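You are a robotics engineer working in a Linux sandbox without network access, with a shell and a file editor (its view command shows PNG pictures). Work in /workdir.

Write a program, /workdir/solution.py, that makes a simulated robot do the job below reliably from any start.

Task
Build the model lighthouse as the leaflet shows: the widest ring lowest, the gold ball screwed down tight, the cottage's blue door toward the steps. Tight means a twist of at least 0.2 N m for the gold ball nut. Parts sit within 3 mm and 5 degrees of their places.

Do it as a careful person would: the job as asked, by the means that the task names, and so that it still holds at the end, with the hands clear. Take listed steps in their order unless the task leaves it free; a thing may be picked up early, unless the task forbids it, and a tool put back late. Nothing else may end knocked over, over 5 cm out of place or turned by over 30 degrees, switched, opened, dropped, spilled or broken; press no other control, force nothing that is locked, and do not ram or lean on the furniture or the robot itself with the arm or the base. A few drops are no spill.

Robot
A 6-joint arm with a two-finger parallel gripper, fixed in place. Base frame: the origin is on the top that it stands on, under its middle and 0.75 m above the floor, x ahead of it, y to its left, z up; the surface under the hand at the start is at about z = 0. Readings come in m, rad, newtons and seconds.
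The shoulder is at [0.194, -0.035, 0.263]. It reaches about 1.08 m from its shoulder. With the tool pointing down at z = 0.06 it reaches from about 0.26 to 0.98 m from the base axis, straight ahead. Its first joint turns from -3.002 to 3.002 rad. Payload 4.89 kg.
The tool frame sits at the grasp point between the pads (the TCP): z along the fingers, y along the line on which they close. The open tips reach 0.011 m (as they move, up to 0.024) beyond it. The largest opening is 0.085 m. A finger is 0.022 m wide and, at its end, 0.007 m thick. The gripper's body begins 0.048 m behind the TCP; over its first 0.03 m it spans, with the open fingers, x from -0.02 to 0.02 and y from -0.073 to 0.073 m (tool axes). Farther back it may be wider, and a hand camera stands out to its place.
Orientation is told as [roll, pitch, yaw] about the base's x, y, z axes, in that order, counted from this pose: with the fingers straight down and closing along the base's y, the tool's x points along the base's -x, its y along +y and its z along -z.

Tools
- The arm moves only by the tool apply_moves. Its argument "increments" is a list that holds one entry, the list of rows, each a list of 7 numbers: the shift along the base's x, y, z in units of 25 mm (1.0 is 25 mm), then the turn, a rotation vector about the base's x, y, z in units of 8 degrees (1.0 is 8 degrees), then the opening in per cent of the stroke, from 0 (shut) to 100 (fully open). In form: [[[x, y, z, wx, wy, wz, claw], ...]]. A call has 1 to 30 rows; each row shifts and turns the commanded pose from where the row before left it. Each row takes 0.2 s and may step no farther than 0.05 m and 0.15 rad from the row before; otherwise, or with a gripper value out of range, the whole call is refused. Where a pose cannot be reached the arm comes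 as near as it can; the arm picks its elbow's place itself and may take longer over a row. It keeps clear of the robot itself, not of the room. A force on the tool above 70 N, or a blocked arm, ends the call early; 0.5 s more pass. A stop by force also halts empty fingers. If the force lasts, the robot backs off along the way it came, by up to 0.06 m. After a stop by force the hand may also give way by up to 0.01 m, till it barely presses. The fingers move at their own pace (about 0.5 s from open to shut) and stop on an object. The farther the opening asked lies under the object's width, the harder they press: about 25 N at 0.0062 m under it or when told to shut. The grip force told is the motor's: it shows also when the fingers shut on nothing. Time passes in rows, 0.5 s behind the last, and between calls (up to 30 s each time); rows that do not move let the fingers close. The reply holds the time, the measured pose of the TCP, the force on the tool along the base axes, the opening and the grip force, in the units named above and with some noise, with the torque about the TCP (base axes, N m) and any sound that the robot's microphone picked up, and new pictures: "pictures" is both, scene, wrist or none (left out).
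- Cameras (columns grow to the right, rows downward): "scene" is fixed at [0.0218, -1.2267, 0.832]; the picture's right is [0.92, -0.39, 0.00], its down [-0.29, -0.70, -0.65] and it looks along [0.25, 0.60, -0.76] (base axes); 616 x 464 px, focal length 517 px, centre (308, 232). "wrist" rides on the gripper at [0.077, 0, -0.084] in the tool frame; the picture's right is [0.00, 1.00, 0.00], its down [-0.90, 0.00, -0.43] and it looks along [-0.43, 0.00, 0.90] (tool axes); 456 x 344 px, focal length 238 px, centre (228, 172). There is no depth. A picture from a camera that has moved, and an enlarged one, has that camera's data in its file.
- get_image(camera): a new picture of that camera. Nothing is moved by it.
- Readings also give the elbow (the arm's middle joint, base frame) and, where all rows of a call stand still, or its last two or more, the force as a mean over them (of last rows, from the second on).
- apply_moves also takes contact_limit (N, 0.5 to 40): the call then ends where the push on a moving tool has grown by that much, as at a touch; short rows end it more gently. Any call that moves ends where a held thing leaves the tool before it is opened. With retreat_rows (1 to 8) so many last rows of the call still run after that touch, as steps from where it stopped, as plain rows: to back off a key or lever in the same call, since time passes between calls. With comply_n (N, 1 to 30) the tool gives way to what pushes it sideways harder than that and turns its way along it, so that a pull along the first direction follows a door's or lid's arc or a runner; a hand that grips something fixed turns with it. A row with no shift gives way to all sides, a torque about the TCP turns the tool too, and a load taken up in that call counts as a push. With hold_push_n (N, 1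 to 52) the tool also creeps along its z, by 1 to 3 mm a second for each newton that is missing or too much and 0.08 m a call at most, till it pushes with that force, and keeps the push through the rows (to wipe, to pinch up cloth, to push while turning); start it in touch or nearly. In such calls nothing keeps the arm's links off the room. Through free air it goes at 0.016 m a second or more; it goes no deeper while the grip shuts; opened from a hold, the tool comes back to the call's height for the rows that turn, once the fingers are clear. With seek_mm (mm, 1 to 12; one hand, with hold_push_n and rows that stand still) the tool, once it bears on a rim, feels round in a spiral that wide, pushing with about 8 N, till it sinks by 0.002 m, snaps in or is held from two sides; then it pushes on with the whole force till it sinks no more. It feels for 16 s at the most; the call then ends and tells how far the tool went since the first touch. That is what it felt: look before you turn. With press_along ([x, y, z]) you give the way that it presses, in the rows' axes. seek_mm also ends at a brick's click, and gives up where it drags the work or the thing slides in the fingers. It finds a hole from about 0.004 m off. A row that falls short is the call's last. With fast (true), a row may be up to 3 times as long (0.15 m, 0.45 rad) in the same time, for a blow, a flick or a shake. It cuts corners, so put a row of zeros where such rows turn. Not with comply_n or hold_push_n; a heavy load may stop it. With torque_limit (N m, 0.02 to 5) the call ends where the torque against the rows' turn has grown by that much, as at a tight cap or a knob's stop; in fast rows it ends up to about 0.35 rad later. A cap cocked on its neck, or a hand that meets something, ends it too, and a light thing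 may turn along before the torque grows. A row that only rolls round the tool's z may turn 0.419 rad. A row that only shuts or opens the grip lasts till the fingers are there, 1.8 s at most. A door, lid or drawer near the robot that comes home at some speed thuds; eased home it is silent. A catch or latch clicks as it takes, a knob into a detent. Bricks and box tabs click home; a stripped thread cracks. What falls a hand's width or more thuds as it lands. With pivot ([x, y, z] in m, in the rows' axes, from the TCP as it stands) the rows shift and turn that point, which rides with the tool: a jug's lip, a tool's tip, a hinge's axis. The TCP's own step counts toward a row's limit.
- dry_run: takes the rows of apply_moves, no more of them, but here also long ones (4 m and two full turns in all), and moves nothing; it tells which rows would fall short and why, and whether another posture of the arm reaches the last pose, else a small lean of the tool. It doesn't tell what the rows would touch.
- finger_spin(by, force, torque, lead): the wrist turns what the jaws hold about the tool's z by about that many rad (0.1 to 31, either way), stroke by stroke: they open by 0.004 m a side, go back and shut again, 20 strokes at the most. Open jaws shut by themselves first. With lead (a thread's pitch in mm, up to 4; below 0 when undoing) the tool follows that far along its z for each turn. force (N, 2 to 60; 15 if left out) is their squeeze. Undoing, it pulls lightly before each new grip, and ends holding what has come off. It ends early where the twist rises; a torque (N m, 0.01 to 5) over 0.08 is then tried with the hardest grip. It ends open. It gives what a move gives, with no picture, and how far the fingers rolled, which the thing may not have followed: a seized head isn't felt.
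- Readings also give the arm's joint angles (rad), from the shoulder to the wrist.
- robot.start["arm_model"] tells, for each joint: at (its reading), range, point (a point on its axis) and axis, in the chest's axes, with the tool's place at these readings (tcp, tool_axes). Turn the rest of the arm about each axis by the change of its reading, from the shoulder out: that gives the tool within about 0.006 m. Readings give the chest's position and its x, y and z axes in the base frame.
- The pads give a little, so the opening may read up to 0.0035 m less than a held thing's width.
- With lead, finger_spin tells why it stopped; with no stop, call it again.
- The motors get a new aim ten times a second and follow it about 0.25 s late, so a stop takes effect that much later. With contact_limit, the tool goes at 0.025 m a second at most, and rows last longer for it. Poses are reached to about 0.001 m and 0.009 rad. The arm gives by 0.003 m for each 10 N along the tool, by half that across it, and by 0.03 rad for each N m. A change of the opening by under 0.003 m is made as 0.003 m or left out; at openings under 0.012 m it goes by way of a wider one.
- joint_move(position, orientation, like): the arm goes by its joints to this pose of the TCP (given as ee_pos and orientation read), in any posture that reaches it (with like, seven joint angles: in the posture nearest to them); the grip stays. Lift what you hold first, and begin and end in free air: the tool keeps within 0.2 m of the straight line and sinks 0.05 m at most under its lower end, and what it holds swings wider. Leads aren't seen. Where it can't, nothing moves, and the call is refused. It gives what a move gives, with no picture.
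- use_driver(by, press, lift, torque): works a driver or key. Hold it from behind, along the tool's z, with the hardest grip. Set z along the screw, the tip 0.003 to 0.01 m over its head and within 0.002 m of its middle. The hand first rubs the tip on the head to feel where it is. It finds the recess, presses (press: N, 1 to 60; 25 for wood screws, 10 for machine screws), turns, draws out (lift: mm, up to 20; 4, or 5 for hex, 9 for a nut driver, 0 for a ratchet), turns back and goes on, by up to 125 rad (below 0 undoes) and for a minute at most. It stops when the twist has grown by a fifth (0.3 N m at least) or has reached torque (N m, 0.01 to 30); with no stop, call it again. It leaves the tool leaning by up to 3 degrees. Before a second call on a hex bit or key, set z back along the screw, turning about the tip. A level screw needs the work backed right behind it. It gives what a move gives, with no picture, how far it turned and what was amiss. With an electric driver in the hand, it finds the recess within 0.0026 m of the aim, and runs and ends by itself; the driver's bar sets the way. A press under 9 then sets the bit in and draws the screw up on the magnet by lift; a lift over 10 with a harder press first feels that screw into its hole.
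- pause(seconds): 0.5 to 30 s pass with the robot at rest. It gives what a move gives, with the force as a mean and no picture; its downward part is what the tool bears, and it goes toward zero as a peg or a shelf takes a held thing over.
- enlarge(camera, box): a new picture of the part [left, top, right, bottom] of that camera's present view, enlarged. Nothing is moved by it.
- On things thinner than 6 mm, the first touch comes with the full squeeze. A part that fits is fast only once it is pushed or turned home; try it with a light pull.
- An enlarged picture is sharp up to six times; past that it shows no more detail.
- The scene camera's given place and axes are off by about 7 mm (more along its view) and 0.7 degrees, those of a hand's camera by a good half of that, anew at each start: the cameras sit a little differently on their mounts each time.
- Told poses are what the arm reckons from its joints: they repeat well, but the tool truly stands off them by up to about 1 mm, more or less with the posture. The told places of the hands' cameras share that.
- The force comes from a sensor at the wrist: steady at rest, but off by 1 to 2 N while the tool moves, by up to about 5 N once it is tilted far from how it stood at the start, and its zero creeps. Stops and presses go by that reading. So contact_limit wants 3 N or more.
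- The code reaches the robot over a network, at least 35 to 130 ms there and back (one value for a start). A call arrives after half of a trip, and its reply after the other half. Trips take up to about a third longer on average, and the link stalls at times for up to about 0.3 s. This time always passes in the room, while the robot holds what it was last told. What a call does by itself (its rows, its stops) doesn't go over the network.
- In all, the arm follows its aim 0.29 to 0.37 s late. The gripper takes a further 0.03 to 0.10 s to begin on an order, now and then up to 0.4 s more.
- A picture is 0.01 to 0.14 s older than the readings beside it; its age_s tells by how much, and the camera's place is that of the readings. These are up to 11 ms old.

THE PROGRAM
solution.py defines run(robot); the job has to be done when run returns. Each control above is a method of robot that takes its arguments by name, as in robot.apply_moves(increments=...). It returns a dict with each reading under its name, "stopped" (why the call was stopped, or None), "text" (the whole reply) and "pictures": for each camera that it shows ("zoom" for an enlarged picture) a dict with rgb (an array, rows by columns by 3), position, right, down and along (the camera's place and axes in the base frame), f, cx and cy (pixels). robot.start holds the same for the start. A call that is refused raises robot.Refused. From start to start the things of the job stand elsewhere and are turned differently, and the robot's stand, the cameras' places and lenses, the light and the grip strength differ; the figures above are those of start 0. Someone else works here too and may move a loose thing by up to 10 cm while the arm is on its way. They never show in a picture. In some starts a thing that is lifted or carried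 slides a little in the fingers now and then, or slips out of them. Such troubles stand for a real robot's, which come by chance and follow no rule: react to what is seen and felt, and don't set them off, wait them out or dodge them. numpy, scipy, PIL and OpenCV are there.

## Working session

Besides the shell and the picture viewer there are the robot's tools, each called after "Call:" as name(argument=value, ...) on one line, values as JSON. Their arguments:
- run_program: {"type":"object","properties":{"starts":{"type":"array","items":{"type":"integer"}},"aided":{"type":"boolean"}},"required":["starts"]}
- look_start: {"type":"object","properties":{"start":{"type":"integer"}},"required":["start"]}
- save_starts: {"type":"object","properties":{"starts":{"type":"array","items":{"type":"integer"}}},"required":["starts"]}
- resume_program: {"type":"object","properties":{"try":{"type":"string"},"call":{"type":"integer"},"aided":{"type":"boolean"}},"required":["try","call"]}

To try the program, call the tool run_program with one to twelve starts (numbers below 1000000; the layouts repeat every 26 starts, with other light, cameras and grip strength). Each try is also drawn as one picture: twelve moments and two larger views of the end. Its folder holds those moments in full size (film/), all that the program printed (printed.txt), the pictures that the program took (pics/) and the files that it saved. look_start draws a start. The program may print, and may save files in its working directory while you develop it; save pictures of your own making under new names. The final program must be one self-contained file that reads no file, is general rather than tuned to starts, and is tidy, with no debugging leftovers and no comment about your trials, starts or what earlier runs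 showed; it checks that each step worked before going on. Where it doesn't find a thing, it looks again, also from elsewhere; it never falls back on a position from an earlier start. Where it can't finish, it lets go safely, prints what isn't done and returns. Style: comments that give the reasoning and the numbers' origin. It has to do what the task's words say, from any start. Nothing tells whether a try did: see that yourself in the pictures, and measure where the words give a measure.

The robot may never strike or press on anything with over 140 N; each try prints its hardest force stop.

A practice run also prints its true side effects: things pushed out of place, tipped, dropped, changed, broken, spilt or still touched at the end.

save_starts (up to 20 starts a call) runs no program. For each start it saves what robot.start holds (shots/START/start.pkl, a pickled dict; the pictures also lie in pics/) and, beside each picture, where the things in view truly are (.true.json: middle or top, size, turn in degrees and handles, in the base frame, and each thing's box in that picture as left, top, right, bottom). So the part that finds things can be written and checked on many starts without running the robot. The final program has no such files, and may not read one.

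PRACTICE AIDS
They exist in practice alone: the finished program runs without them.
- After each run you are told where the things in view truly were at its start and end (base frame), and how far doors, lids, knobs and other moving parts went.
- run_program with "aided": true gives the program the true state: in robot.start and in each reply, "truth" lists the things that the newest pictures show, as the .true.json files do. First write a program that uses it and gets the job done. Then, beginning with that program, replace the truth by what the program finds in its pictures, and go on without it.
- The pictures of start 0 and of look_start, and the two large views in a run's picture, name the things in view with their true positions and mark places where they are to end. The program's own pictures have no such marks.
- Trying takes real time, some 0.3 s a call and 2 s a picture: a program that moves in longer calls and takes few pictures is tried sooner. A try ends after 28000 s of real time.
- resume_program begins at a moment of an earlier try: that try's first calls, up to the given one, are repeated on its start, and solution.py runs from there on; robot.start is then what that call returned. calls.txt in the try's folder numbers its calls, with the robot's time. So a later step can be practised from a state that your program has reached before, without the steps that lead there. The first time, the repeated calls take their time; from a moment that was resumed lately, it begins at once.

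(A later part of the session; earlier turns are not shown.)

View /workdir/v/a.png

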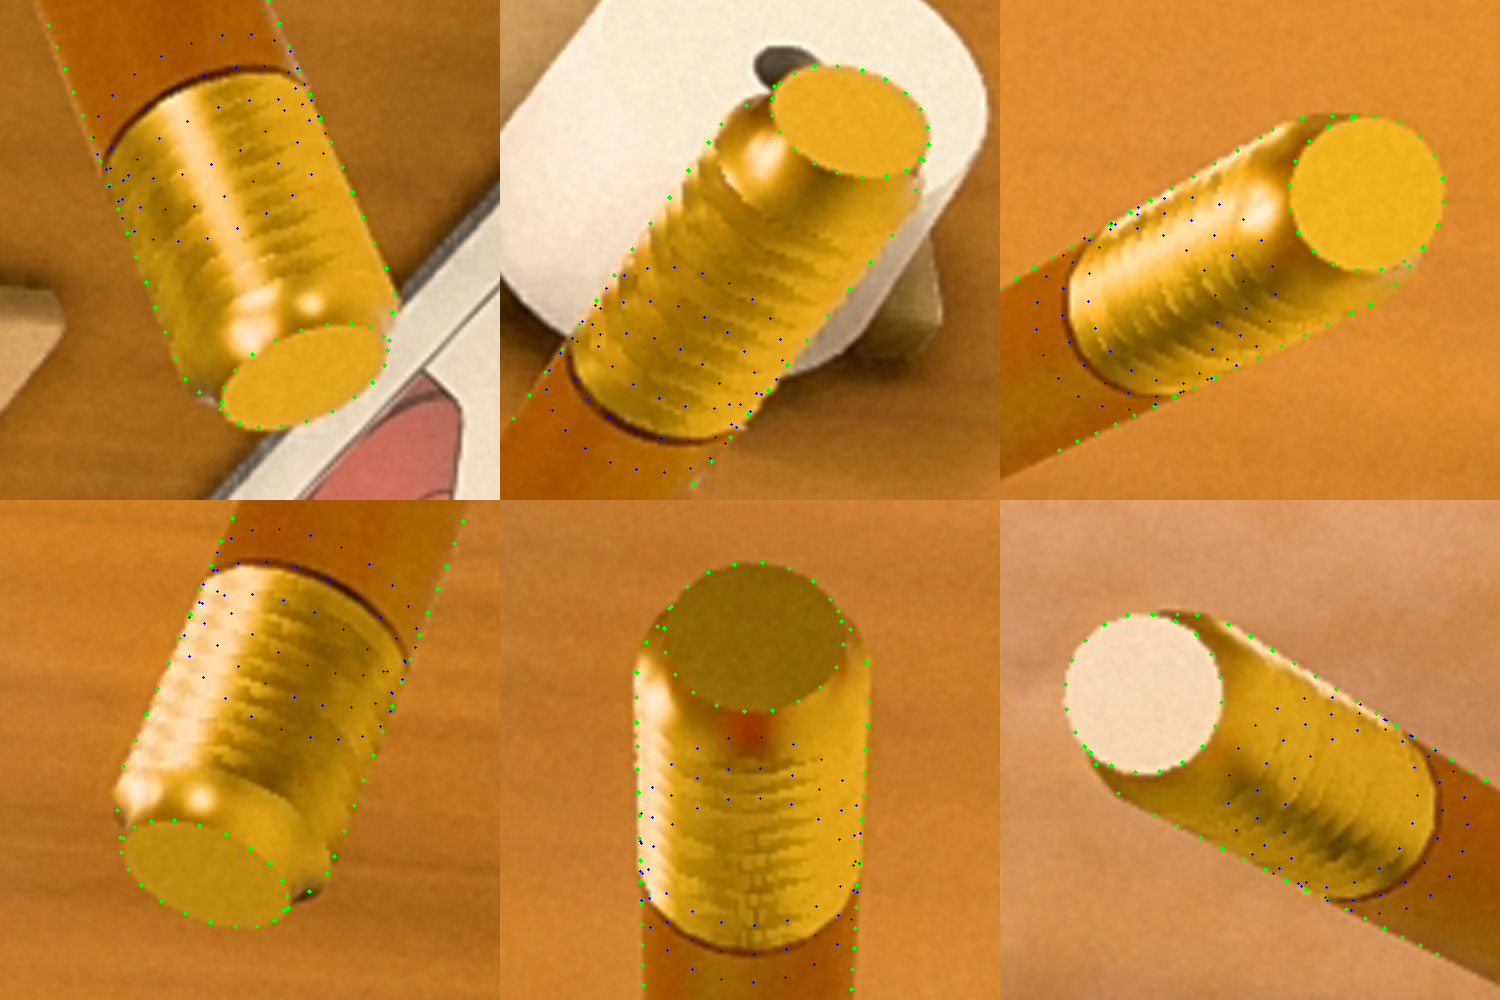

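```bash
cd /workdir && ls && wc -l src/*.py && cat src/a_geom.py src/b_shape.py src/c_models.py
```

```text
ba.py
ba2.py
ba3.py
ba4.py
ba5.py
ba6.py
ba7.py
e1.py
e2.py
e3.py
e4.py
load.py
lv.py
m1.py
m2.py
m3.py
m4.py
m5.py
m6.py
m7.py
m8.py
meas.py
mk.sh
mont.py
old
pics
runs
shots
solution.py
src
src_bak1
start0
sub.py
t1.py
t2.py
t3.py
t4.py
t5.py
t6.py
tab.py
u1.py
u10.py
u11.py
u12.py
u13.py
u14.py
u15.py
u16.py
u2.py
u3.py
u4.py
u5.py
u6.py
u7.py
u8.py
u9.py
ut.py
v
    99 src/a_geom.py
   211 src/b_shape.py
   227 src/c_models.py
   206 src/d_view.py
   163 src/e_arm.py
   154 src/f_world.py
    99 src/g_plan.py
   165 src/h_search.py
   101 src/h_sweep.py
   107 src/h_tell.py
   104 src/i_eyes.py
   213 src/j_scout.py
   271 src/k_job.py
    13 src/x_note.py
    44 src/y_dev.py
    36 src/z_aid.py
    25 src/z_exp.py
    41 src/z_t.py
  2279 total
import contextlib
import functools
import itertools

import cv2
import numpy as np
from scipy.spatial import ConvexHull
from scipy.spatial.transform import Rotation

MM = 1e-3
DEG = np.pi / 180
EX, EY, UP = np.eye(3)


# ----------------------------------------------------------------------------
# Poses (4 x 4 matrices)
# ----------------------------------------------------------------------------

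def unit(v):
    v = np.asarray(v, float)
    return v / np.maximum(np.linalg.norm(v, axis=-1, keepdims=True), 1e-12)


def turn(rotvec):
    return Rotation.from_rotvec(rotvec).as_matrix()


def rotvec_of(rot):
    return Rotation.from_matrix(rot).as_rotvec()


def pose(rot=None, at=(0, 0, 0)):
    out = np.eye(4)
    if rot is not None:
        out[:3, :3] = rot
    out[:3, 3] = at
    return out


def inverse(p):
    return pose(p[:3, :3].T, -p[:3, :3].T @ p[:3, 3])


def apply(p, points):
    return np.asarray(points, float) @ p[:3, :3].T + p[:3, 3]


def shifted(p, by):
    return pose(p[:3, :3], p[:3, 3] + by)


def nudged(p, step):
    """The pose shifted by step[:3] and turned by step[3:] about its own origin."""
    return pose(turn(step[3:]) @ p[:3, :3], p[:3, 3] + step[:3])


def turned_about(p, pivot, rotvec):
    rot = turn(rotvec)
    return pose(rot, pivot - rot @ pivot) @ p


def step_between(a, b):
    return np.r_[b[:3, 3] - a[:3, 3], rotvec_of(b[:3, :3] @ a[:3, :3].T)]


def swing(a, b):
    """The smallest rotation that takes direction a to direction b."""
    axis = np.cross(a, b)
    if np.linalg.norm(axis) < 1e-9:
        axis = np.cross(a, EX if abs(a[0]) < 0.9 else EY)
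    return turn(unit(axis) * angle(a, b))


def angle(a, b):
    return float(np.arccos(np.clip(unit(a) @ unit(b), -1, 1)))


def heading(v):
    return float(np.arctan2(v[1], v[0]))


def level(azimuth):
    return np.array([np.cos(azimuth), np.sin(azimuth), 0.0])


def wrap(a):
    return (a + np.pi) % (2 * np.pi) - np.pi


def gap(a, b):
    """Distance and angle between two poses."""
    return np.linalg.norm(step_between(a, b).reshape(2, 3), axis=1)


def line_points(a, b, step):
    """Points along a line, evenly spread, none at its ends."""
    a, b = np.asarray(a, float), np.asarray(b, float)
    n = max(1, int(round(np.linalg.norm(b - a) / step)))
    return a + (np.arange(n)[:, None] + 0.5) / n * (b - a)


# ----------------------------------------------------------------------------
# Shapes. Each can tell which points lie inside it, which edges a camera would
# see on it, and gives points on its skin for clearance checks.
# ----------------------------------------------------------------------------

class Lathe:
    """A solid of revolution about z. The profile is (radius, height) in mm,
    anticlockwise. Corners blunter than `crease` show only as an outline.
    A corner in a straight run is a painted line. Without `floor` its lower
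    end is a mere cut, with no edge."""

    def __init__(self, profile, crease=28 * DEG, step=2.0 * MM, floor=True):
        self.profile = np.array(profile, float) * MM
        self.step, self.floor = step, floor
        ahead = np.roll(self.profile, -1, 0) - self.profile
        self.normal = unit(np.c_[ahead[:, 1], -ahead[:, 0]])
        bend = (self.normal * np.roll(self.normal, 1, 0)).sum(1)
        self.sharp = (bend < np.cos(crease)) | (bend > 0.99999)
        self.low = self.profile.min(0) * [0, 1] - [0, MM]
        self.cell = 0.1 * MM
        size = np.ceil((self.profile.max(0) + MM - self.low) / self.cell).astype(int)
        self.solid = np.zeros(size[::-1], np.uint8)
        cv2.fillPoly(self.solid, [np.round((self.profile - self.low) / self.cell).astype(np.int32)], 1)
        # Shrunk a little, so that an edge does not hide itself.
        self.solid = cv2.erode(self.solid, np.ones((5, 5), np.uint8))

    def inside(self, points):
        col = np.minimum(np.hypot(points[..., 0], points[..., 1]) / self.cell, self.solid.shape[1] - 1)
        row = np.clip((points[..., 2] - self.low[1]) / self.cell, 0, self.solid.shape[0] - 1)
        return self.solid[row.astype(int), col.astype(int)] > 0

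    def edges(self, eye):
        points, tangents = [], []
        rho, toward = max(np.hypot(eye[0], eye[1]), 1e-9), heading(eye)
        for k, (r, z) in enumerate(self.profile):
            if r > 0 and (self.floor or z > self.profile[0, 1]):
                count = max(20, int(2 * np.pi * r / self.step))
                phi = (np.arange(count) + 0.5) * 2 * np.pi / count
                facing = [n[0] * (rho * np.cos(phi - toward) - r) + n[1] * (eye[2] - z) > 0
                          for n in (self.normal[k - 1], self.normal[k])]
                if self.sharp[k]:
                    phi = phi[facing[0] | facing[1]]
                else:
                    phi = phi[facing[0] != facing[1]]
                points.append(np.c_[r * np.cos(phi), r * np.sin(phi), np.full(len(phi), z)])
                tangents.append(np.c_[-np.sin(phi), np.cos(phi), np.zeros(len(phi))])
            # The two lines at which the view grazes the cone up to the next corner.
            nr, nz = self.normal[k]
            if nr > 0.05:
                graze = (r - nz * (eye[2] - z) / nr) / rho
                if abs(graze) < 1:
                    r1, z1 = self.profile[(k + 1) % len(self.profile)]
                    for side in (-1, 1):
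                        out = level(toward + side * np.arccos(graze))
                        a, b = r * out + z * UP, r1 * out + z1 * UP
                        points.append(line_points(a, b, self.step))
                        tangents.append(np.tile(unit(b - a), (len(points[-1]), 1)))
        return np.vstack(points), np.vstack(tangents)

    def skin(self, step):
        out = []
        for a, b in zip(self.profile, np.roll(self.profile, -1, 0)):
            for r, z in np.vstack([a, line_points(a, b, step)[:int(np.linalg.norm(b - a) > step) * 99]]):
                phi = np.linspace(0, 2 * np.pi, max(1, int(2 * np.pi * r / step)), endpoint=False)
                out.append(np.c_[r * np.cos(phi), r * np.sin(phi), np.full(len(phi), z)])
        return np.vstack(out)


class Block:
    """A convex solid given by its corners (mm). `shown` picks the edges to look for."""

    def __init__(self, corners, step=2.0 * MM, shown=None):
        self.corners = np.array(corners, float) * MM
        hull = ConvexHull(self.corners)
        self.faces = hull.simplices
        self.planes = np.unique(np.round(hull.equations, 6), axis=0)
        points, tangents, sides = [np.zeros((0, 3))], [np.zeros((0, 3))], [np.zeros((0, 2, 4))]
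        for i, j in itertools.combinations(range(len(self.faces)), 2):
            shared = np.intersect1d(self.faces[i], self.faces[j])
            if len(shared) == 2 and hull.equations[i, :3] @ hull.equations[j, :3] < 0.97:
                a, b = self.corners[shared]
                if shown is None or shown(a / MM, b / MM):
                    points.append(line_points(a, b, step))
                    tangents.append(np.tile(unit(b - a), (len(points[-1]), 1)))
                    sides.append(np.tile(hull.equations[[i, j]], (len(points[-1]), 1, 1)))
        self.points, self.tangents, self.sides = map(np.concatenate, (points, tangents, sides))

    def inside(self, points):
        return (points @ self.planes[:, :3].T + self.planes[:, 3] < -0.2 * MM).all(-1)

    def edges(self, eye):
        seen = (self.sides @ np.append(eye, 1) > 0).any(1)
        return self.points[seen], self.tangents[seen]

    def hull(self):
        return Hull.around(self.corners, self.planes[:, :3])

    def skin(self, step):
        out = [self.corners]
        for a, b, c in self.corners[self.faces]:
            n = int(max(np.linalg.norm(b - a), np.linalg.norm(c - a), np.linalg.norm(c - b)) / step) + 1
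            i, j = np.nonzero(np.add.outer(np.arange(n + 1), np.arange(n + 1)) <= n)
            out.append(a + np.outer(i / n, b - a) + np.outer(j / n, c - a))
        return np.vstack(out)


class Lines:
    """Edges without a body (mm). With `facing` they show from that side only."""

    def __init__(self, lines, step=2.0 * MM, facing=None):
        lines = np.array(lines, float) * MM
        runs = [line_points(a, b, step) for a, b in lines]
        self.points = np.vstack(runs)
        self.tangents = np.vstack([np.tile(unit(b - a), (len(run), 1)) for (a, b), run in zip(lines, runs)])
        self.facing = facing

    def inside(self, points):
        return np.zeros(points.shape[:-1], bool)

    def edges(self, eye):
        if self.facing is None:
            return self.points, self.tangents
        seen = unit(eye - self.points) @ self.facing > 0.15
        return self.points[seen], self.tangents[seen]

    def skin(self, step):
        return np.zeros((0, 3))


class Shape:
    """Several solids as one thing."""

    def __init__(self, *solids, grain=3 * MM):
        self.solids = solids
        self.round = all(isinstance(solid, Lathe) for solid in solids)
        points = np.vstack([s.skin(grain) for s in solids])
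        self.skin = points[np.unique(np.round(points / grain * 1.3), axis=0, return_index=True)[1]]
        self.outer = points[ConvexHull(points).vertices]
        self.hull = Hull.around(self.outer)
        self.middle = (points.min(0) + points.max(0)) / 2
        self.radius = float(np.linalg.norm(points - self.middle, axis=1).max())

    def hides(self, points, eye, steps=44):
        """Which of the points this thing hides from the eye (all in its own frame)."""
        ray = unit(eye - points)
        offset = points - self.middle
        mid = -(offset * ray).sum(1)
        half = np.sqrt(np.maximum(mid ** 2 - (offset ** 2).sum(1) + self.radius ** 2, 0))
        near = np.maximum(mid - half, 0)
        far = np.minimum(mid + half, np.linalg.norm(eye - points, axis=1))
        hidden = far > near
        if hidden.any():
            # Steps are short near the point, where thin walls matter most.
            share = np.linspace(0.04, 1, steps) ** 1.5
            along = near[hidden, None] + (far - near)[hidden, None] * share
            probes = points[hidden, None] + along[..., None] * ray[hidden, None]
            hidden[hidden] = np.any([s.inside(probes).any(1) for s in self.solids], axis=0)
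        return hidden

    def edges(self, eye, most=None):
        points, tangents = map(np.vstack, zip(*[s.edges(eye) for s in self.solids]))
        if most and len(points) > most:
            some = np.linspace(0, len(points) - 1, most).astype(int)
            points, tangents = points[some], tangents[some]
        seen = ~self.hides(points, eye)
        return points[seen], tangents[seen]


class Hull:
    """A convex stand-in for a thing, for clearances and for what it hides."""

    # 16 directions round the axis at three heights, and the poles: within 2 % on a cylinder.
    SIDES = np.array([np.cos(e) * level(a) + np.sin(e) * UP for a in np.arange(16) * np.pi / 8
                      for e in (-np.pi / 4, 0, np.pi / 4)] + [UP, -UP])

    def __init__(self, normals, limits, middle, radius):
        self.normals, self.limits, self.middle, self.radius = normals, limits, middle, radius

    @classmethod
    def around(cls, points, sides=SIDES):
        middle = (points.min(0) + points.max(0)) / 2
        return cls(sides, (points @ sides.T).max(0), middle, np.linalg.norm(points - middle, axis=1).max())

    def at(self, where):
        normals = self.normals @ where[:3, :3].T
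        return Hull(normals, self.limits + normals @ where[:3, 3], apply(where, self.middle), self.radius)

    def grown(self, by):
        return Hull(self.normals, self.limits + by, self.middle, self.radius + by)

    def distance(self, points):
        return (points @ self.normals.T - self.limits).max(-1)

    def cuts(self, points, eye):
        """Which sight lines from these points to the eye pass through it."""
        room = self.limits - points @ self.normals.T
        rate = (eye - points) @ self.normals.T
        share = room / np.where(np.abs(rate) < 1e-12, 1e-12, rate)
        enters = np.where(rate < 0, share, 0).max(1)
        leaves = np.where(rate >= 0, share, 1).min(1)
        return np.maximum(enters, 0) < np.minimum(leaves, 1)


def box(x, y, z):
    return list(itertools.product(x, y, z))


def loop(points):
    return [(a, b) for a, b in zip(points, list(points[1:]) + [points[0]])]


# ----------------------------------------------------------------------------
# The hand and the kit. Sizes are in mm, measured from close pictures; a part's
# origin is the middle of its underside.
# ----------------------------------------------------------------------------

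STROKE = 0.085
CAMERA_AT = np.array([0.077, 0.0, -0.084])
CAMERA_AXES = np.array([[0, 1, 0], unit([-0.90, 0, -0.43]), unit([-0.43, 0, 0.90])]).T
DOWNWARD = np.diag([-1.0, 1.0, -1.0])       # the tool's axes at orientation [0, 0, 0]
PAD_HALF_WIDTH, PAD_LENGTH = 11 * MM, 37.5 * MM


def fingertip(opening):
    """How far the tips reach beyond the TCP: they swing on 57 mm links, 11.5 mm out when open."""
    return np.sqrt(0.057 ** 2 - (opening / 2 - 5.2 * MM) ** 2) - 31.6 * MM


def pointing(azimuth, lean=0.0):
    """The tool's axes with its camera looking toward `azimuth`. Leaning lowers the camera."""
    return turn(azimuth * UP) @ turn(-lean * EY) @ DOWNWARD


class Hand:
    """The gripper and its camera at one opening, in the tool's frame."""

    def __init__(self, opening):
        y, tip = opening / 2 / MM, fingertip(opening) / MM
        fingers, body = [], []
        for s in (-1, 1):
            pad = (s * y, s * (y + 6.5))
            fingers += [box((-11, 11), pad, (tip - 37.5, tip - 2.5)) + box((-8.5, 8.5), pad, (tip,)),
                        box((-7.5, 7.5), (s * y, s * (y + 13)), (tip - 40, tip - 6))]
            body += [box((-19.5, 19.5), (s * (y + 3), s * (y + 19)), (tip - 37,))
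                     + box((-13.5, 13.5), (s * (y + 31),), (tip - 45, tip - 57))
                     + box((-19.5, 19.5), (s * 12, s * 68), (-72, -90))]
        body += [box((-20, 20), (-22, 22), (-48,)) + box((-30, 30), (-41, 41), (-82, -98)),
                 [r * level(a) + z * UP for a in np.arange(12) * np.pi / 6 for r, z in ((39, -92), (46, -200))],
                 box((-54, -31), (-17, 17), (-119, -81)),
                 [(x, s, z) for s in (-13, 13) for x, z in ((69, -90), (87, -81), (97, -104), (76, -114))],
                 [(x, s, z) for s in (-7, 7) for x, z in ((35, -112), (70, -98), (76, -112), (37, -126))]]
        blocks = [Block(corners) for corners in fingers + body]
        self.hulls = [block.hull() for block in blocks]
        # Points 5 mm apart cannot straddle the 8 mm rod. The body keeps 3 mm more room than the fingers.
        skins = [block.skin(5 * MM) for block in blocks]
        points = np.vstack(skins)
        spare = np.repeat([0] * len(fingers) + [3 * MM] * len(body), [len(skin) for skin in skins])
        keep = np.unique(np.round(points / (5 * MM)), axis=0, return_index=True)[1]
        keep = keep[np.min([hull.distance(points[keep]) for hull in self.hulls], axis=0) > -MM]
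        corners = np.vstack([block.corners for block in blocks])
        corner_spare = np.repeat([0] * len(fingers) + [3 * MM] * len(body), [len(b.corners) for b in blocks])
        self.fine = np.c_[np.vstack([points[keep], corners]), np.r_[spare[keep], corner_spare]]
        # For a quick first sifting: the corners, and the middle plane that the rod would cross.
        middle = keep[(np.abs(points[keep, 1]) < 2.5 * MM) & (points[keep, 2] > -0.125)]
        self.rough = np.c_[np.vstack([points[middle], corners]), np.r_[spare[middle], corner_spare]]


@functools.lru_cache(None)
def _hand(millimetres):
    return Hand(millimetres * MM)


def hand(opening):
    return _hand(int(round(min(opening, STROKE) / MM)))


HAND_CORNERS = np.array([(*p, 1) for p in hand(STROKE).rough[ConvexHull(hand(STROKE).rough[:, :3]).vertices, :3]])


class Grip:
    """Where the tool stands in a part's frame, the part's width there, and how poor the hold is."""

    def __init__(self, tool, width, flaw):
        self.tool, self.width, self.flaw = tool, width, flaw


def side_grips(width, band, azimuths=(0,), leans=(0, 15, 25, 35, 42, 50, 65, 90, 115, 135)):
    """Grips across a part, whose sides can be held between the two heights of `band` (mm).

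    The pads meet the part along an upright line; the more of it they cover (up to 14 mm), and
    the nearer it runs to their middle, the firmer the hold."""
    low, high = np.array(band) * MM
    line = np.linspace(low, high, 40)
    wanted = min(14 * MM, high - low)
    tip, grips = fingertip(width * MM), []
    for lean in np.unique(np.r_[leans, np.negative(leans)]) * DEG:
        rot = pointing(0, lean)
        for across, height in itertools.product((0, -5 * MM, 5 * MM), np.arange(low - 6 * MM, high + 4 * MM, 2 * MM)):
            tool = pose(rot, height * UP - rot @ [across, 0, tip - 9 * MM * np.sin(lean) ** 2])
            x, _, z = apply(inverse(tool), line[:, None] * UP).T
            covered = (high - low) * np.mean((np.abs(x) < PAD_HALF_WIDTH - MM) & (z < tip - 0.5 * MM))
            if covered > 0.5 * wanted:
                flaw = 3 * max(1 - covered / wanted, 0) + 60 * abs(across) + 0.5 * abs(lean)
                grips += [Grip(pose(turn(a * DEG * UP)) @ tool, width * MM, flaw) for a in azimuths]
    return grips


def end_grips(height):
    """The grip by both ends, which only serves to move a lying part out of a corner."""
    rot = np.c_[EY, UP, EX]
    return [Grip(pose(rot, height * MM / 2 * UP - (fingertip(height * MM) - 6 * MM) * EX), height * MM, 3.0)]


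class Kind:
    """One piece of the kit.

    seat: where it belongs in the rock's frame (mm). alike: turns that leave it as it was.
    rests: the directions (own frame) that can point down when it lies on the table, upright first."""

    def __init__(self, name, shape, colour, seat=(0, 0, 0), grips=(), alike=None, rests=(-UP,)):
        self.name, self.shape, self.colour = name, shape, colour
        self.seat = pose(None, np.array(seat) * MM)
        self.grips = sorted(grips, key=lambda grip: grip.flaw)
        self.alike = np.array(ALL_ROUND if alike is None else alike)
        self.round = len(self.alike) >= len(ALL_ROUND)
        self.rests = unit(rests)
        self.height = self.shape.outer[:, 2].max()

    def resting(self, rot, spot, floor=0.0):
        """The pose, turned so, with its middle over the spot and its lowest point on the floor."""
        at = np.r_[spot[:2], 0] - rot @ self.shape.middle
        at[2] = floor - (self.shape.outer @ rot[2]).min()
        return pose(rot, at)

    def __str__(self):
        return self.name


def middle_of(kind, where):
    return apply(where, kind.shape.middle)


ALL_ROUND = [pose(turn(a * UP)) for a in np.arange(24) * 15 * DEG]
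HALF_ROUND = ALL_ROUND[::12]
BORE = 4.5
ROCK_TOP, ROD_TOP, RING_HEIGHT = 24, 223, 26
DECK = ROCK_TOP + 5 * RING_HEIGHT           # where the gallery stands
PLINTH_AT = (95, -0.6)


def ring_kind(k, name, colour):
    """The tower tapers by 2.3 mm in radius from ring to ring."""
    foot, top = 30.05 - 2.3 * k, 27.45 - 2.3 * k
    shape = Shape(Lathe([(BORE, 0), (foot - 0.7, 0), (foot, 0.8), (top, RING_HEIGHT), (BORE, RING_HEIGHT)]))
    return Kind(name, shape, colour, (0, 0, ROCK_TOP + k * RING_HEIGHT), side_grips(2 * foot - 1, (2, 25)),
                rests=[-UP, (1, 0, 0.1), UP])


def cottage_shape():
    walls = [box((-26, 26), (15, 19), (0, 30)), box((-26, 26), (-19, -15), (0, 30)),
             box((22, 26), (-19, 19), (0, 30)), box((-26, -22), (-19, 19), (0, 30))]
    edges = [side for x, y in ((26, 19), (22, 15)) for z in (0, 30)
             for side in loop([(x, y, z), (-x, y, z), (-x, -y, z), (x, -y, z)])]
    edges += [((x, y, 0), (x, y, 30)) for x in (-26, 26) for y in (-19, 19)]
    return Shape(*[Block(wall, shown=lambda a, b: False) for wall in walls], Lines(edges))


def either_way_up(height):
    return ALL_ROUND + [pose(turn(np.pi * EY), height * MM * UP) @ spin for spin in ALL_ROUND]


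RINGS = [ring_kind(k, name + " ring", name.split()[1]) for k, name in enumerate(
    ["widest white", "wide red", "middle white", "narrow red", "narrowest white"])]
COTTAGE = Kind("cottage", cottage_shape(), "white", (*PLINTH_AT, ROCK_TOP),
               side_grips(38, (2, 29), (0, 180)) + side_grips(52, (2, 29), (90, 270)),
               ALL_ROUND[:1], [-UP, EY, -EY, EX, -EX, UP])
COTTAGE_ROOF = Kind("cottage roof",
                    Shape(Block(box((-29, 29), (-22, 22), (6, 11)) + box((-29, 29), (0,), (25,))),
                          Block(box((-4, 4), (-4, 4), (20, 33))), Block(box((-21, 21), (-14, 14), (0, 6.5)))),
                    "brick", (*PLINTH_AT, ROCK_TOP + 24),
                    side_grips(58, (7, 20), (90,)) + side_grips(44, (6, 11), leans=(0, 15, 25)),
                    HALF_ROUND, [-UP, EX, (0, 0.77, 0.63)])
GALLERY = Kind("gallery",
               Shape(Lathe([(BORE, 0), (27.5, 0), (28.5, 1.2), (28.5, 4.1), (15.2, 4.1), (13.65, 8), (BORE, 8)]),
                     Lathe([(26.7, 13.8), (28.5, 13.8), (28.5, 15.2), (26.7, 15.2)])),
               "dark", (0, 0, DECK), side_grips(57, (2, 15)), rests=[-UP, EX, UP])
LENS = Kind("lens", Shape(Lathe([(BORE, 0), (9.4, 0), (10.2, 2), (10.2, 22), (9.4, 24), (BORE, 24)], step=1.2 * MM)),
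            "yellow", (0, 0, DECK + 8), side_grips(20.4, (2, 23)) + end_grips(24),
            either_way_up(24), [-UP, EX])
GLASS = Kind("lantern glass", Shape(Lathe([(16, 0), (18.9, 0), (18.9, 3), (18.9, 29), (18.9, 32), (16, 32)])),
             "glass", (0, 0, DECK + 4), side_grips(37.8, (2, 31)), either_way_up(32), [-UP, EX])
ROUND_ROOF = Kind("round roof", Shape(Lathe([(BORE, 0), (23.3, 0), (24, 0.8), (24, 7.8), (9.35, 21), (BORE, 21)])),
                  "red", (0, 0, DECK + 36), side_grips(48, (2, 7.5)), rests=[-UP, (0.67, 0, 0.74), UP])
NUT = Kind("gold ball nut",
           Shape(Lathe([(0, 20), (4, 12), (4, 0), (9, 0), (9, 2.7), (11.2, 3.5), (13, 7.9), (13, 14.5),
                        (11.3, 18.2), (7.7, 21.1), (0, 23)], crease=55 * DEG, step=1.2 * MM)),
           "gold", (0, 0, DECK + 57), side_grips(26, (7, 15.5)) + end_grips(23),
           rests=[(np.sin(a), 0, -np.cos(a)) for a in np.array([0, 60, 87, 116, 148]) * DEG])

# The leaflet's steps 2 to 13; step 1 is the rock, which stands ready.
PARTS = [COTTAGE, COTTAGE_ROOF, *RINGS, GALLERY, LENS, GLASS, ROUND_ROOF, NUT]

# The rock's origin is under its rod, with x toward the plinth and the steps on the -y side.
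ROCK_BODY = Block([(x, y, ROCK_TOP) for x, y in [
    (-52, 7.5), (-13, 46.3), (20, 49), (88, 42.8), (138.8, 12.5), (143.8, -11.3), (117.8, -53.8), (60.6, -78),
    (32.5, -80.6), (-32, -58.4), (-51, -14.4)]] + [(x, y, 0) for x, y in [
        (-66, 4), (-64, -17), (-41, -62), (34, -89), (100, -66), (131, -56), (154.5, -7), (147, 19), (92, 50),
        (24, 56.6), (-15, 53.5), (-27, 49)]], step=5 * MM)
PLINTH = Block([(PLINTH_AT[0] + x, PLINTH_AT[1] + y, z) for x, y, z in
                box((-20.4, 20.4), (-13.4, 13.4), (31,)) + box((-21.6, 21.6), (-14.6, 14.6), (ROCK_TOP, 29.3))],
               step=1.5 * MM, shown=lambda a, b: abs(a[2] - 29.3) + abs(b[2] - 29.3) < 0.1)   # under its chamfer
STEPS = Block(box((82.7, 106.7), (-80.4, -60), (23.7,)) + box((82.7, 106.7), (-93, -60), (0, 8)),
              shown=lambda a, b: False)
TOP_STEP = Lines(loop([(82.7, -70, 23.7), (82.7, -80.4, 23.7), (106.7, -80.4, 23.7), (106.7, -61, 23.7)])[:3])


def rod_from(height):
    """The rod above that height: M8, with a chamfered end 6 mm across."""
    return Lathe([(0, height), (4, height), (4, ROD_TOP - 2.7), (3.03, ROD_TOP), (0, ROD_TOP)],
                 crease=60 * DEG, step=1.5 * MM if height > DECK else 4 * MM, floor=False)


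ROCK = Kind("rock", Shape(ROCK_BODY, PLINTH, STEPS, TOP_STEP, rod_from(ROCK_TOP), grain=6 * MM), "grey",
            alike=ALL_ROUND[:1])
ROCK_MARKS = Shape(PLINTH, TOP_STEP, rod_from(ROCK_TOP), grain=6 * MM)     # its crisp features
PLINTH_ALONE = Shape(PLINTH)
ROD_END = Shape(rod_from(ROD_TOP - 25))
ROCK_HULLS = [ROCK_BODY.hull(), PLINTH.hull(), STEPS.hull(), Shape(rod_from(ROCK_TOP)).hull]

BOARD_TOP = 8 * MM
BOARD = Kind("board", Shape(Block(box((-130, 130), (-90, 90), (0, 8)), 6 * MM, lambda a, b: min(a[2], b[2]) > 7),
                            grain=20 * MM), "board", alike=HALF_ROUND)
# The leaflet's origin is the middle of its lower edge; it leans away along x.
LEAFLET_BODY = Block([(x, y, z) for y in (-210, 210) for x, z in ((0, 0), (0, 3), (191, 266), (195, 266), (195, 0))],
                     8 * MM, lambda a, b: all(p[0] < 192 and p[2] > 1 for p in (a, b)))
LEAFLET = Kind("leaflet", Shape(LEAFLET_BODY, grain=40 * MM), "print", alike=ALL_ROUND[:1])
```

```bash
cd /workdir && cat src/d_view.py src/e_arm.py
```

```text
# ----------------------------------------------------------------------------
# Pictures, and fitting a shape's edges to them
# ----------------------------------------------------------------------------

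class Mount:
    """How a camera truly sits: a shift and a turn (its own axes) from where it is told to be."""

    def __init__(self):
        self.error = np.zeros(6)

    def pose(self):
        return pose(turn(self.error[3:]), self.error[:3])


class View:
    """A picture with its camera. `screens` are the hulls of things that may block the view."""

    def __init__(self, picture, mount, screens=()):
        self.picture, self.mount, self.screens = picture, mount, list(screens)
        self.rgb = np.asarray(picture["rgb"], np.float32)
        # Edges are sought on a square-root scale, on which dark ones count as much as bright ones.
        self.tone = 20 * np.sqrt(self.rgb + 8)
        self.f = picture["f"]
        self.centre = np.array([picture["cx"], picture["cy"]]) - 0.5    # pixel k spans k to k + 1
        self.size = np.array(self.rgb.shape[1::-1])
        left, _, right = np.linalg.svd(np.c_[picture["right"], picture["down"], picture["along"]])
        self.told = pose(left @ right, picture["position"])
        self._blurred, self._open = {}, None

    @property
    def eye(self):
        return self.told @ self.mount.pose()

    def project(self, points):
        local = apply(inverse(self.eye), points)
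        return self.centre + self.f * local[..., :2] / np.maximum(local[..., 2:], 1e-3)

    def frames(self, pixels, margin=0):
        return ((pixels >= margin) & (pixels <= self.size - 1 - margin)).all(-1)

    def ray(self, pixels):
        flat = (np.asarray(pixels, float) - self.centre) / self.f
        return np.concatenate([flat, np.ones_like(flat[..., :1])], -1) @ self.eye[:3, :3].T

    def on_level(self, pixels, height):
        """Where the rays through these pixels meet a level plane."""
        ray, eye = self.ray(pixels), self.eye[:3, 3]
        return eye + ray * ((height - eye[2]) / np.minimum(ray[..., 2:], -1e-3))

    def scale(self, point):
        """Pixels to the metre at that point."""
        return self.f / max(apply(inverse(self.eye), point)[2], 0.02)

    def tones(self, pixels, sigma):
        sigma = round(2 * sigma) / 2
        if sigma not in self._blurred:
            self._blurred[sigma] = cv2.GaussianBlur(self.tone, (0, 0), sigma)
        flat = np.asarray(pixels, np.float32).reshape(-1, pixels.shape[-2], 2)
        out = cv2.remap(self._blurred[sigma], flat, None, cv2.INTER_LINEAR, borderMode=cv2.BORDER_REPLICATE)
        return out.reshape(pixels.shape[:-1] + (3,))

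    def colours(self, pixels):
        return (self.tones(pixels, 1.0) / 20) ** 2 - 8

    def shows(self, pixels):
        """Which of these pixels are in the picture and not taken up by the hand."""
        if self._open is None:
            every = np.stack(np.meshgrid(*[np.arange(0, n, 4) for n in self.size]), -1)
            near = self.eye[:3, 3] + 0.15 * unit(self.ray(every))
            self._open = ~self.blocked(near.reshape(-1, 3)).reshape(every.shape[:2])
            self._open = cv2.erode(self._open.astype(np.uint8), np.ones((5, 5), np.uint8)) > 0
        cells = np.clip(pixels / 4 + 0.5, 0, np.array(self._open.shape[::-1]) - 1).astype(int)
        return self.frames(pixels) & self._open[cells[..., 1], cells[..., 0]]

    def blocked(self, points):
        out = np.zeros(len(points), bool)
        for hull in self.screens:
            out |= hull.cuts(points, self.eye[:3, 3])
        return out


def direction_of(view, point):
    return unit(view.eye[:3, 3] - point)


class Trace:
    """A shape's edge points in one view, each with the picture's edges that lie near it."""

    CHOICES = 3

    def __init__(self, view, shape, where, reach):
        self.view = view
        local, tangent = shape.edges(apply(inverse(where), view.eye[:3, 3]))
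        self.expected = len(local)
        points = apply(where, local)
        pixels = view.project(points)
        along = view.project(points + 0.1 * MM * tangent @ where[:3, :3].T) - pixels
        self.scale = view.f / np.maximum(apply(inverse(view.eye), points)[:, 2], 0.02)
        # An edge seen end-on has no direction in the picture.
        keep = view.frames(pixels, 3) & (np.linalg.norm(along, axis=1) > 0.02 * MM * self.scale)
        keep[keep] = ~view.blocked(points[keep])
        self.local, self.pixels, self.scale = local[keep], pixels[keep], self.scale[keep]
        along = unit(along[keep])
        self.normal = np.c_[-along[:, 1], along[:, 0]]
        self.offset = self.strength = np.zeros((0, self.CHOICES))
        if len(self.local):
            self._search(along, reach * np.median(self.scale) + 2.5)

    def _search(self, along, reach_px):
        stride = max(1.0, reach_px / 24)
        count = int(reach_px / stride) + 2
        steps = np.arange(-count, count + 1) * stride
        line = self.pixels[:, None] + steps[:, None] * self.normal[:, None]
        rows = [self.view.tones(line + k * stride * along[:, None], stride) for k in (-1.5, 0, 1.5)]
        mean = sum(rows) / 3
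        across = np.linalg.norm(mean[:, 2:] - mean[:, :-2], axis=2) / 2
        # A true edge changes across its line, not along it: this drops edges that merely cross.
        lengthwise = np.linalg.norm(rows[2] - rows[0], axis=2)[:, 1:-1] / 3
        before, here, after = across[:, :-2], across[:, 1:-1], across[:, 2:]
        peak = (here >= before) & (here > after) & self.view.frames(line[:, 2:-2], 1)
        strength = np.where(peak, np.maximum(here - 2 * lengthwise[:, 1:-1], 0), 0)
        offset = steps[2:-2] + stride * 0.5 * (before - after) / np.minimum(before - 2 * here + after, -1e-6)
        best = np.argsort(-strength, axis=1)[:, :self.CHOICES]
        self.offset = np.take_along_axis(offset, best, 1)
        # Grain and wood figure stay under about 2 grey levels a pixel; from 8 on an edge is plain.
        self.strength = np.clip((np.take_along_axis(strength, best, 1) - 1.5) / 6, 0, 1)

    def misfit(self, where, slack):
        """Each point's distance (m) from its likeliest edge, and how far that match is trusted."""
        moved = ((self.view.project(apply(where, self.local)) - self.pixels) * self.normal).sum(1)
        off = (moved[:, None] - self.offset) / self.scale[:, None]
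        trust = self.strength * np.exp(-0.5 * off ** 2 / (slack ** 2 + (0.6 / self.scale[:, None]) ** 2))
        best = trust.argmax(1)[:, None]
        return np.take_along_axis(off, best, 1)[:, 0], np.take_along_axis(trust, best, 1)[:, 0]

    def slopes(self, where):
        """How the misfits change with the thing's pose and with the camera's mount."""
        points, eye = apply(where, self.local), self.view.eye
        seen = apply(inverse(eye), points)
        push = np.c_[self.normal, -(self.normal * seen[:, :2]).sum(1) / seen[:, 2]]
        world = push @ eye[:3, :3].T
        return np.c_[world, np.cross(points - where[:3, 3], world)], -np.c_[push, np.cross(seen, push)]


class Fit:
    """A pose with its evidence. The pictures hold `count` of the shape's edge points, which is
    the share `seen` of them all; the share `score` of these lie on an edge."""

    def __init__(self, where, shifts, trust, expected):
        self.pose, self.shifts, self.count = where, shifts, len(trust)
        self.score, self.seen = float(trust.sum() / max(len(trust), 12)), len(trust) / max(expected, 1)

    @property
    def latest(self):
        """The pose as the arm reckons it in the posture of the last view."""
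        return shifted(self.pose, self.shifts[-1])


def best_fit(fits):
    return max(fits, key=lambda one: one.score)


FREE = np.array([0.02, 0.02, 0.02, 0.5, 0.5, 0.5])      # how far a pose may stray from its guess
FLAT = np.array([0.02, 0.02, 1e-3, 1e-4, 1e-4, 0.5])    # ... when the thing is known to lie level


def fit(shape, guess, views, reach, spread=FREE, finest=0.15 * MM, mount=None):
    """Pull the shape's edges onto the pictures' edges, from up to `reach` away.

    The arm's told pose is off by up to a millimetre, differently for each view, so every
    view may shift by about that much. With `mount`, the camera's seat is
    solved for too (the task gives about 4 mm and 0.4 degrees for it)."""
    where, shifts = guess.copy(), np.zeros((len(views), 3))
    sigma = np.r_[spread, [4 * MM] * 3, [0.4 * DEG] * 3,
                  np.repeat([0.6 * MM if len(views) > 1 else 1e-6], 3 * len(views))]
    slack, last = reach / 2, 0
    while last < 2:
        last += slack <= finest
        traces = [Trace(view, shape, shifted(where, shift), 2.5 * slack) for view, shift in zip(views, shifts)]
        for _ in range(3):
            state = np.r_[step_between(guess, where), mount.error if mount else np.zeros(6), shifts.ravel()]
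            normal, pull = np.diag(sigma ** -2.0), state / sigma ** 2
            if shape.round:     # its turn about its own axis cannot be seen, so it is held
                normal[3:6, 3:6] += 1e10 * np.outer(where[:3, 2], where[:3, 2])
            for k, trace in enumerate(traces):
                if len(trace.local) < 8:
                    continue
                off, trust = trace.misfit(shifted(where, shifts[k]), slack)
                by_pose, by_mount = trace.slopes(shifted(where, shifts[k]))
                rows = np.zeros((len(off), len(sigma)))
                rows[:, :6], rows[:, 12 + 3 * k:15 + 3 * k] = by_pose, by_pose[:, :3]
                if mount:
                    rows[:, 6:12] = by_mount
                # Neighbouring points err together: a view counts as 60 measurements at the most.
                weight = trust * min(1, 60 / len(off)) / ((slack / 2) ** 2 + (0.3 / trace.scale) ** 2)
                normal += rows.T @ (rows * weight[:, None])
                pull += rows.T @ (off * weight)
            step = -np.linalg.solve(normal, pull)
            where, shifts = nudged(where, step[:6]), shifts + step[12:].reshape(-1, 3)
            if mount:
                mount.error = mount.error + step[6:12]
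        slack = max(slack * 0.6, finest)
    trust = np.concatenate([t.misfit(shifted(where, s), 1.5 * finest)[1] for t, s in zip(traces, shifts)])
    return Fit(where, shifts, trust, sum(trace.expected for trace in traces))


# ----------------------------------------------------------------------------
# The arm. Link lengths and ranges are those of robot.start["arm_model"].
# ----------------------------------------------------------------------------

SHOULDER = np.array([0.06, 0.0, 0.2628])    # on the first joint's axis
UPPER_ARM, FOREARM, SIDEWAYS, WRIST, TOOL = 0.425, 0.392, 0.134, 0.1, 0.242
WRIST_GIRTH = 0.07                          # round the wrist's middle, its housings included
# A little inside the joints' ranges, and clear of the stretched elbow and the folded wrist.
# Below -1.9 rad of the first joint the elbow meets the post on the robot's stand.
JOINT_LOW = np.array([-1.85, -1.6, 0.25, -1.1, 0.45, -2.97])
JOINT_HIGH = np.array([2.9, 1.9, 2.75, 4.7, 2.7, 2.97])
STAND = Block(box((-160, 160), (-150, 150), (0, 60))).hull()


def joints_for(tools):
    """The six joint angles, elbow up, for one pose or many; NaN where it is out of reach."""
    x, z = tools[..., :3, 0], tools[..., :3, 2]
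    centre = tools[..., :3, 3] - TOOL * z - SHOULDER
    with np.errstate(invalid="ignore"):
        pan = (np.arctan2(centre[..., 1], centre[..., 0])
               - np.arcsin(SIDEWAYS / np.hypot(centre[..., 0], centre[..., 1])))
        out = np.stack([np.cos(pan), np.sin(pan), 0 * pan], -1)
        side = np.cross(UP, out)
        link = unit(np.cross(z, side))
        reach, rise = ((centre - WRIST * link) * out).sum(-1), (centre - WRIST * link)[..., 2]
        elbow = np.arccos((reach ** 2 + rise ** 2 - UPPER_ARM ** 2 - FOREARM ** 2) / (2 * UPPER_ARM * FOREARM))
    lift = np.arctan2(reach, rise) - np.arctan2(FOREARM * np.sin(elbow), UPPER_ARM + FOREARM * np.cos(elbow))
    bend = lift + elbow + wrap(np.pi / 2 - np.arctan2((link * out).sum(-1), link[..., 2]))
    twist = np.arccos(np.clip((z * side).sum(-1), -1, 1))
    roll = np.arctan2((np.cross(-link, x) * z).sum(-1), -(link * x).sum(-1))
    return np.stack([pan, lift, elbow, bend, twist, roll], -1)


def within_range(joints):
    return ((joints >= JOINT_LOW) & (joints <= JOINT_HIGH)).all(-1)


def skeleton(joints):
    """The tool's pose, and balls (x, y, z, radius) that fill the arm's links."""
    pan, lift, elbow, bend, twist, roll = joints
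    out, side = level(pan), level(pan + np.pi / 2)
    upper, fore, link = (np.sin(a) * out + np.cos(a) * UP
                         for a in (lift, lift + elbow, lift + elbow - bend + np.pi / 2))
    z = np.cos(twist) * side + np.sin(twist) * np.cross(side, link)
    x = -np.cos(roll) * link - np.sin(roll) * np.cross(z, link)
    knee = SHOULDER + UPPER_ARM * upper
    end = knee + FOREARM * fore
    centre = end + SIDEWAYS * side + WRIST * link
    links = [(SHOULDER + 0.5 * UPPER_ARM * upper + 0.138 * side, knee + 0.138 * side, 0.065),
             (knee, end, 0.05), (end - 0.02 * side, end + SIDEWAYS * side, 0.048),
             (centre - (WRIST + 0.025) * link, centre, 0.048), (centre - 0.025 * z, centre + 0.05 * z, 0.048)]
    balls = [np.c_[np.linspace(a, b, n), np.full(n, radius)] for a, b, radius in links
             for n in [int(np.linalg.norm(b - a) / 0.03) + 2]]
    return pose(np.c_[x, np.cross(z, x), z], centre + TOOL * z), np.vstack(balls)


def effort(a, b):
    """How many rows the step between two poses needs: a row may go 0.05 m and 0.15 rad."""
    far, turned = gap(a, b)
    return max(far / 0.045, turned / 0.135)


def joint_path(start, goal):
    """Poses a row apart along which the joints turn evenly, with a gentle start and end."""
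    first, last = joints_for(start), joints_for(goal)
    shares = np.linspace(0, 1, 21)
    poses = [skeleton(first + s * (last - first))[0] for s in shares]
    done = np.r_[0, np.cumsum([effort(a, b) for a, b in zip(poses, poses[1:])])] + 1e-9 * shares
    speeds = np.r_[0.5, np.ones(max(int(np.ceil(done[-1])) - 1, 0)), 0.5]
    marks = np.interp(np.cumsum(speeds) / speeds.sum() * done[-1], done, shares)
    return [skeleton(first + s * (last - first))[0] for s in marks]


class Mishap(Exception):
    """A step went wrong; it may be tried again after a new look."""


class Blocked(Mishap):
    """The arm could not get to a pose."""


class Arm:
    """The robot's controls, in terms of tool poses.

    `tool` is the measured pose and `aim` the commanded one, from which rows are counted."""

    def __init__(self, robot):
        self.robot = robot
        self.asked_opening, self.holding = robot.start["opening"], False
        self.read(robot.start)

    def read(self, reply, aim=None):
        rot = Rotation.from_euler("xyz", reply["orientation"]).as_matrix() @ DOWNWARD
        self.tool, self.opening, self.reply = pose(rot, reply["ee_pos"]), reply["opening"], reply
        # The arm halts up to 1 mm from its aim, anew each time, and ignores smaller corrections. So the
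        # aim is only drawn toward the reading by a part, which takes out what a stop has left of an offset.
        if aim is None or reply["stopped"] or effort(aim, self.tool) > 0.15:
            self.aim = self.tool
        else:
            self.aim = nudged(aim, 0.2 * step_between(aim, self.tool))
        # The fingers stop on what they hold, short of the opening asked.
        if self.holding and (self.opening < self.asked_opening + 1.5 * MM or "left the tool" in str(reply["stopped"])):
            self.holding = False
            raise Mishap("it slipped out of the fingers")
        return reply["stopped"]

    def follow(self, poses, rest=1, **options):
        """Go through these poses and stand still for `rest` rows. Returns why it stopped, if it did."""
        poses = poses + poses[-1:] * rest
        claw = float(np.clip(100 * self.asked_opening / STROKE, 0, 100))
        for first in range(0, len(poses), 30):
            some = poses[first:first + 30]
            rows = [(step_between(a, b) / np.repeat([0.025, 8 * DEG], 3)).tolist() + [claw]
                    for a, b in zip([self.aim] + some, some)]
            stopped = self.read(self.robot.apply_moves(increments=[rows], **options), some[-1])
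            if stopped or effort(self.tool, some[-1]) > 0.5:
                return stopped or "the pose is out of reach"
        return None

    def line(self, goal, speed=0.1, **options):
        """A straight move at that speed (m/s); a row lasts 0.2 s."""
        step = step_between(self.aim, goal)
        count = int(max(np.linalg.norm(step[:3]) / (0.2 * speed), effort(self.aim, goal))) + 1
        return self.follow([nudged(self.aim, step * k / count) for k in range(1, count + 1)], **options)

    def open_to(self, opening):
        self.asked_opening, self.holding = min(opening, STROKE), False
        self.follow([self.aim], rest=0)

    def grip(self, width):
        """Shut with the full force, and tell whether something of that width is held.

        The pads give by up to 3.5 mm, so a right grip reads a little under the width."""
        self.open_to(width - 10 * MM)
        self.holding = abs(self.opening - (width - 1.5 * MM)) < 3 * MM
        return self.holding

    def touch_down(self, goal, force):
        """Go slowly toward the goal until the tool touches something. Tells whether it did.

        The force reading jumps by 2 N as the arm moves, so a touch counts when it is felt at rest too."""
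        for _ in range(3):
            before = self.reply["ft_force"][2]
            if not self.line(goal, contact_limit=force):
                return False
            if self.reply["ft_force"][2] > before + 1.5:
                break
        return True

    def spin(self, **options):
        """Screw with the wrist, stroke by stroke; it ends with the fingers open. Returns why it stopped."""
        self.holding = False
        stopped = self.read(self.robot.finger_spin(**options))
        self.asked_opening = self.opening
        return stopped

    def feel_down(self, width):
        """Press down lightly and feel round in a spiral (mm) until the held part sinks in."""
        self.follow([self.aim] * 5, hold_push_n=6, seek_mm=width, press_along=[0, 0, -1])
        self.aim = self.tool
        return self.reply["stopped"]
```

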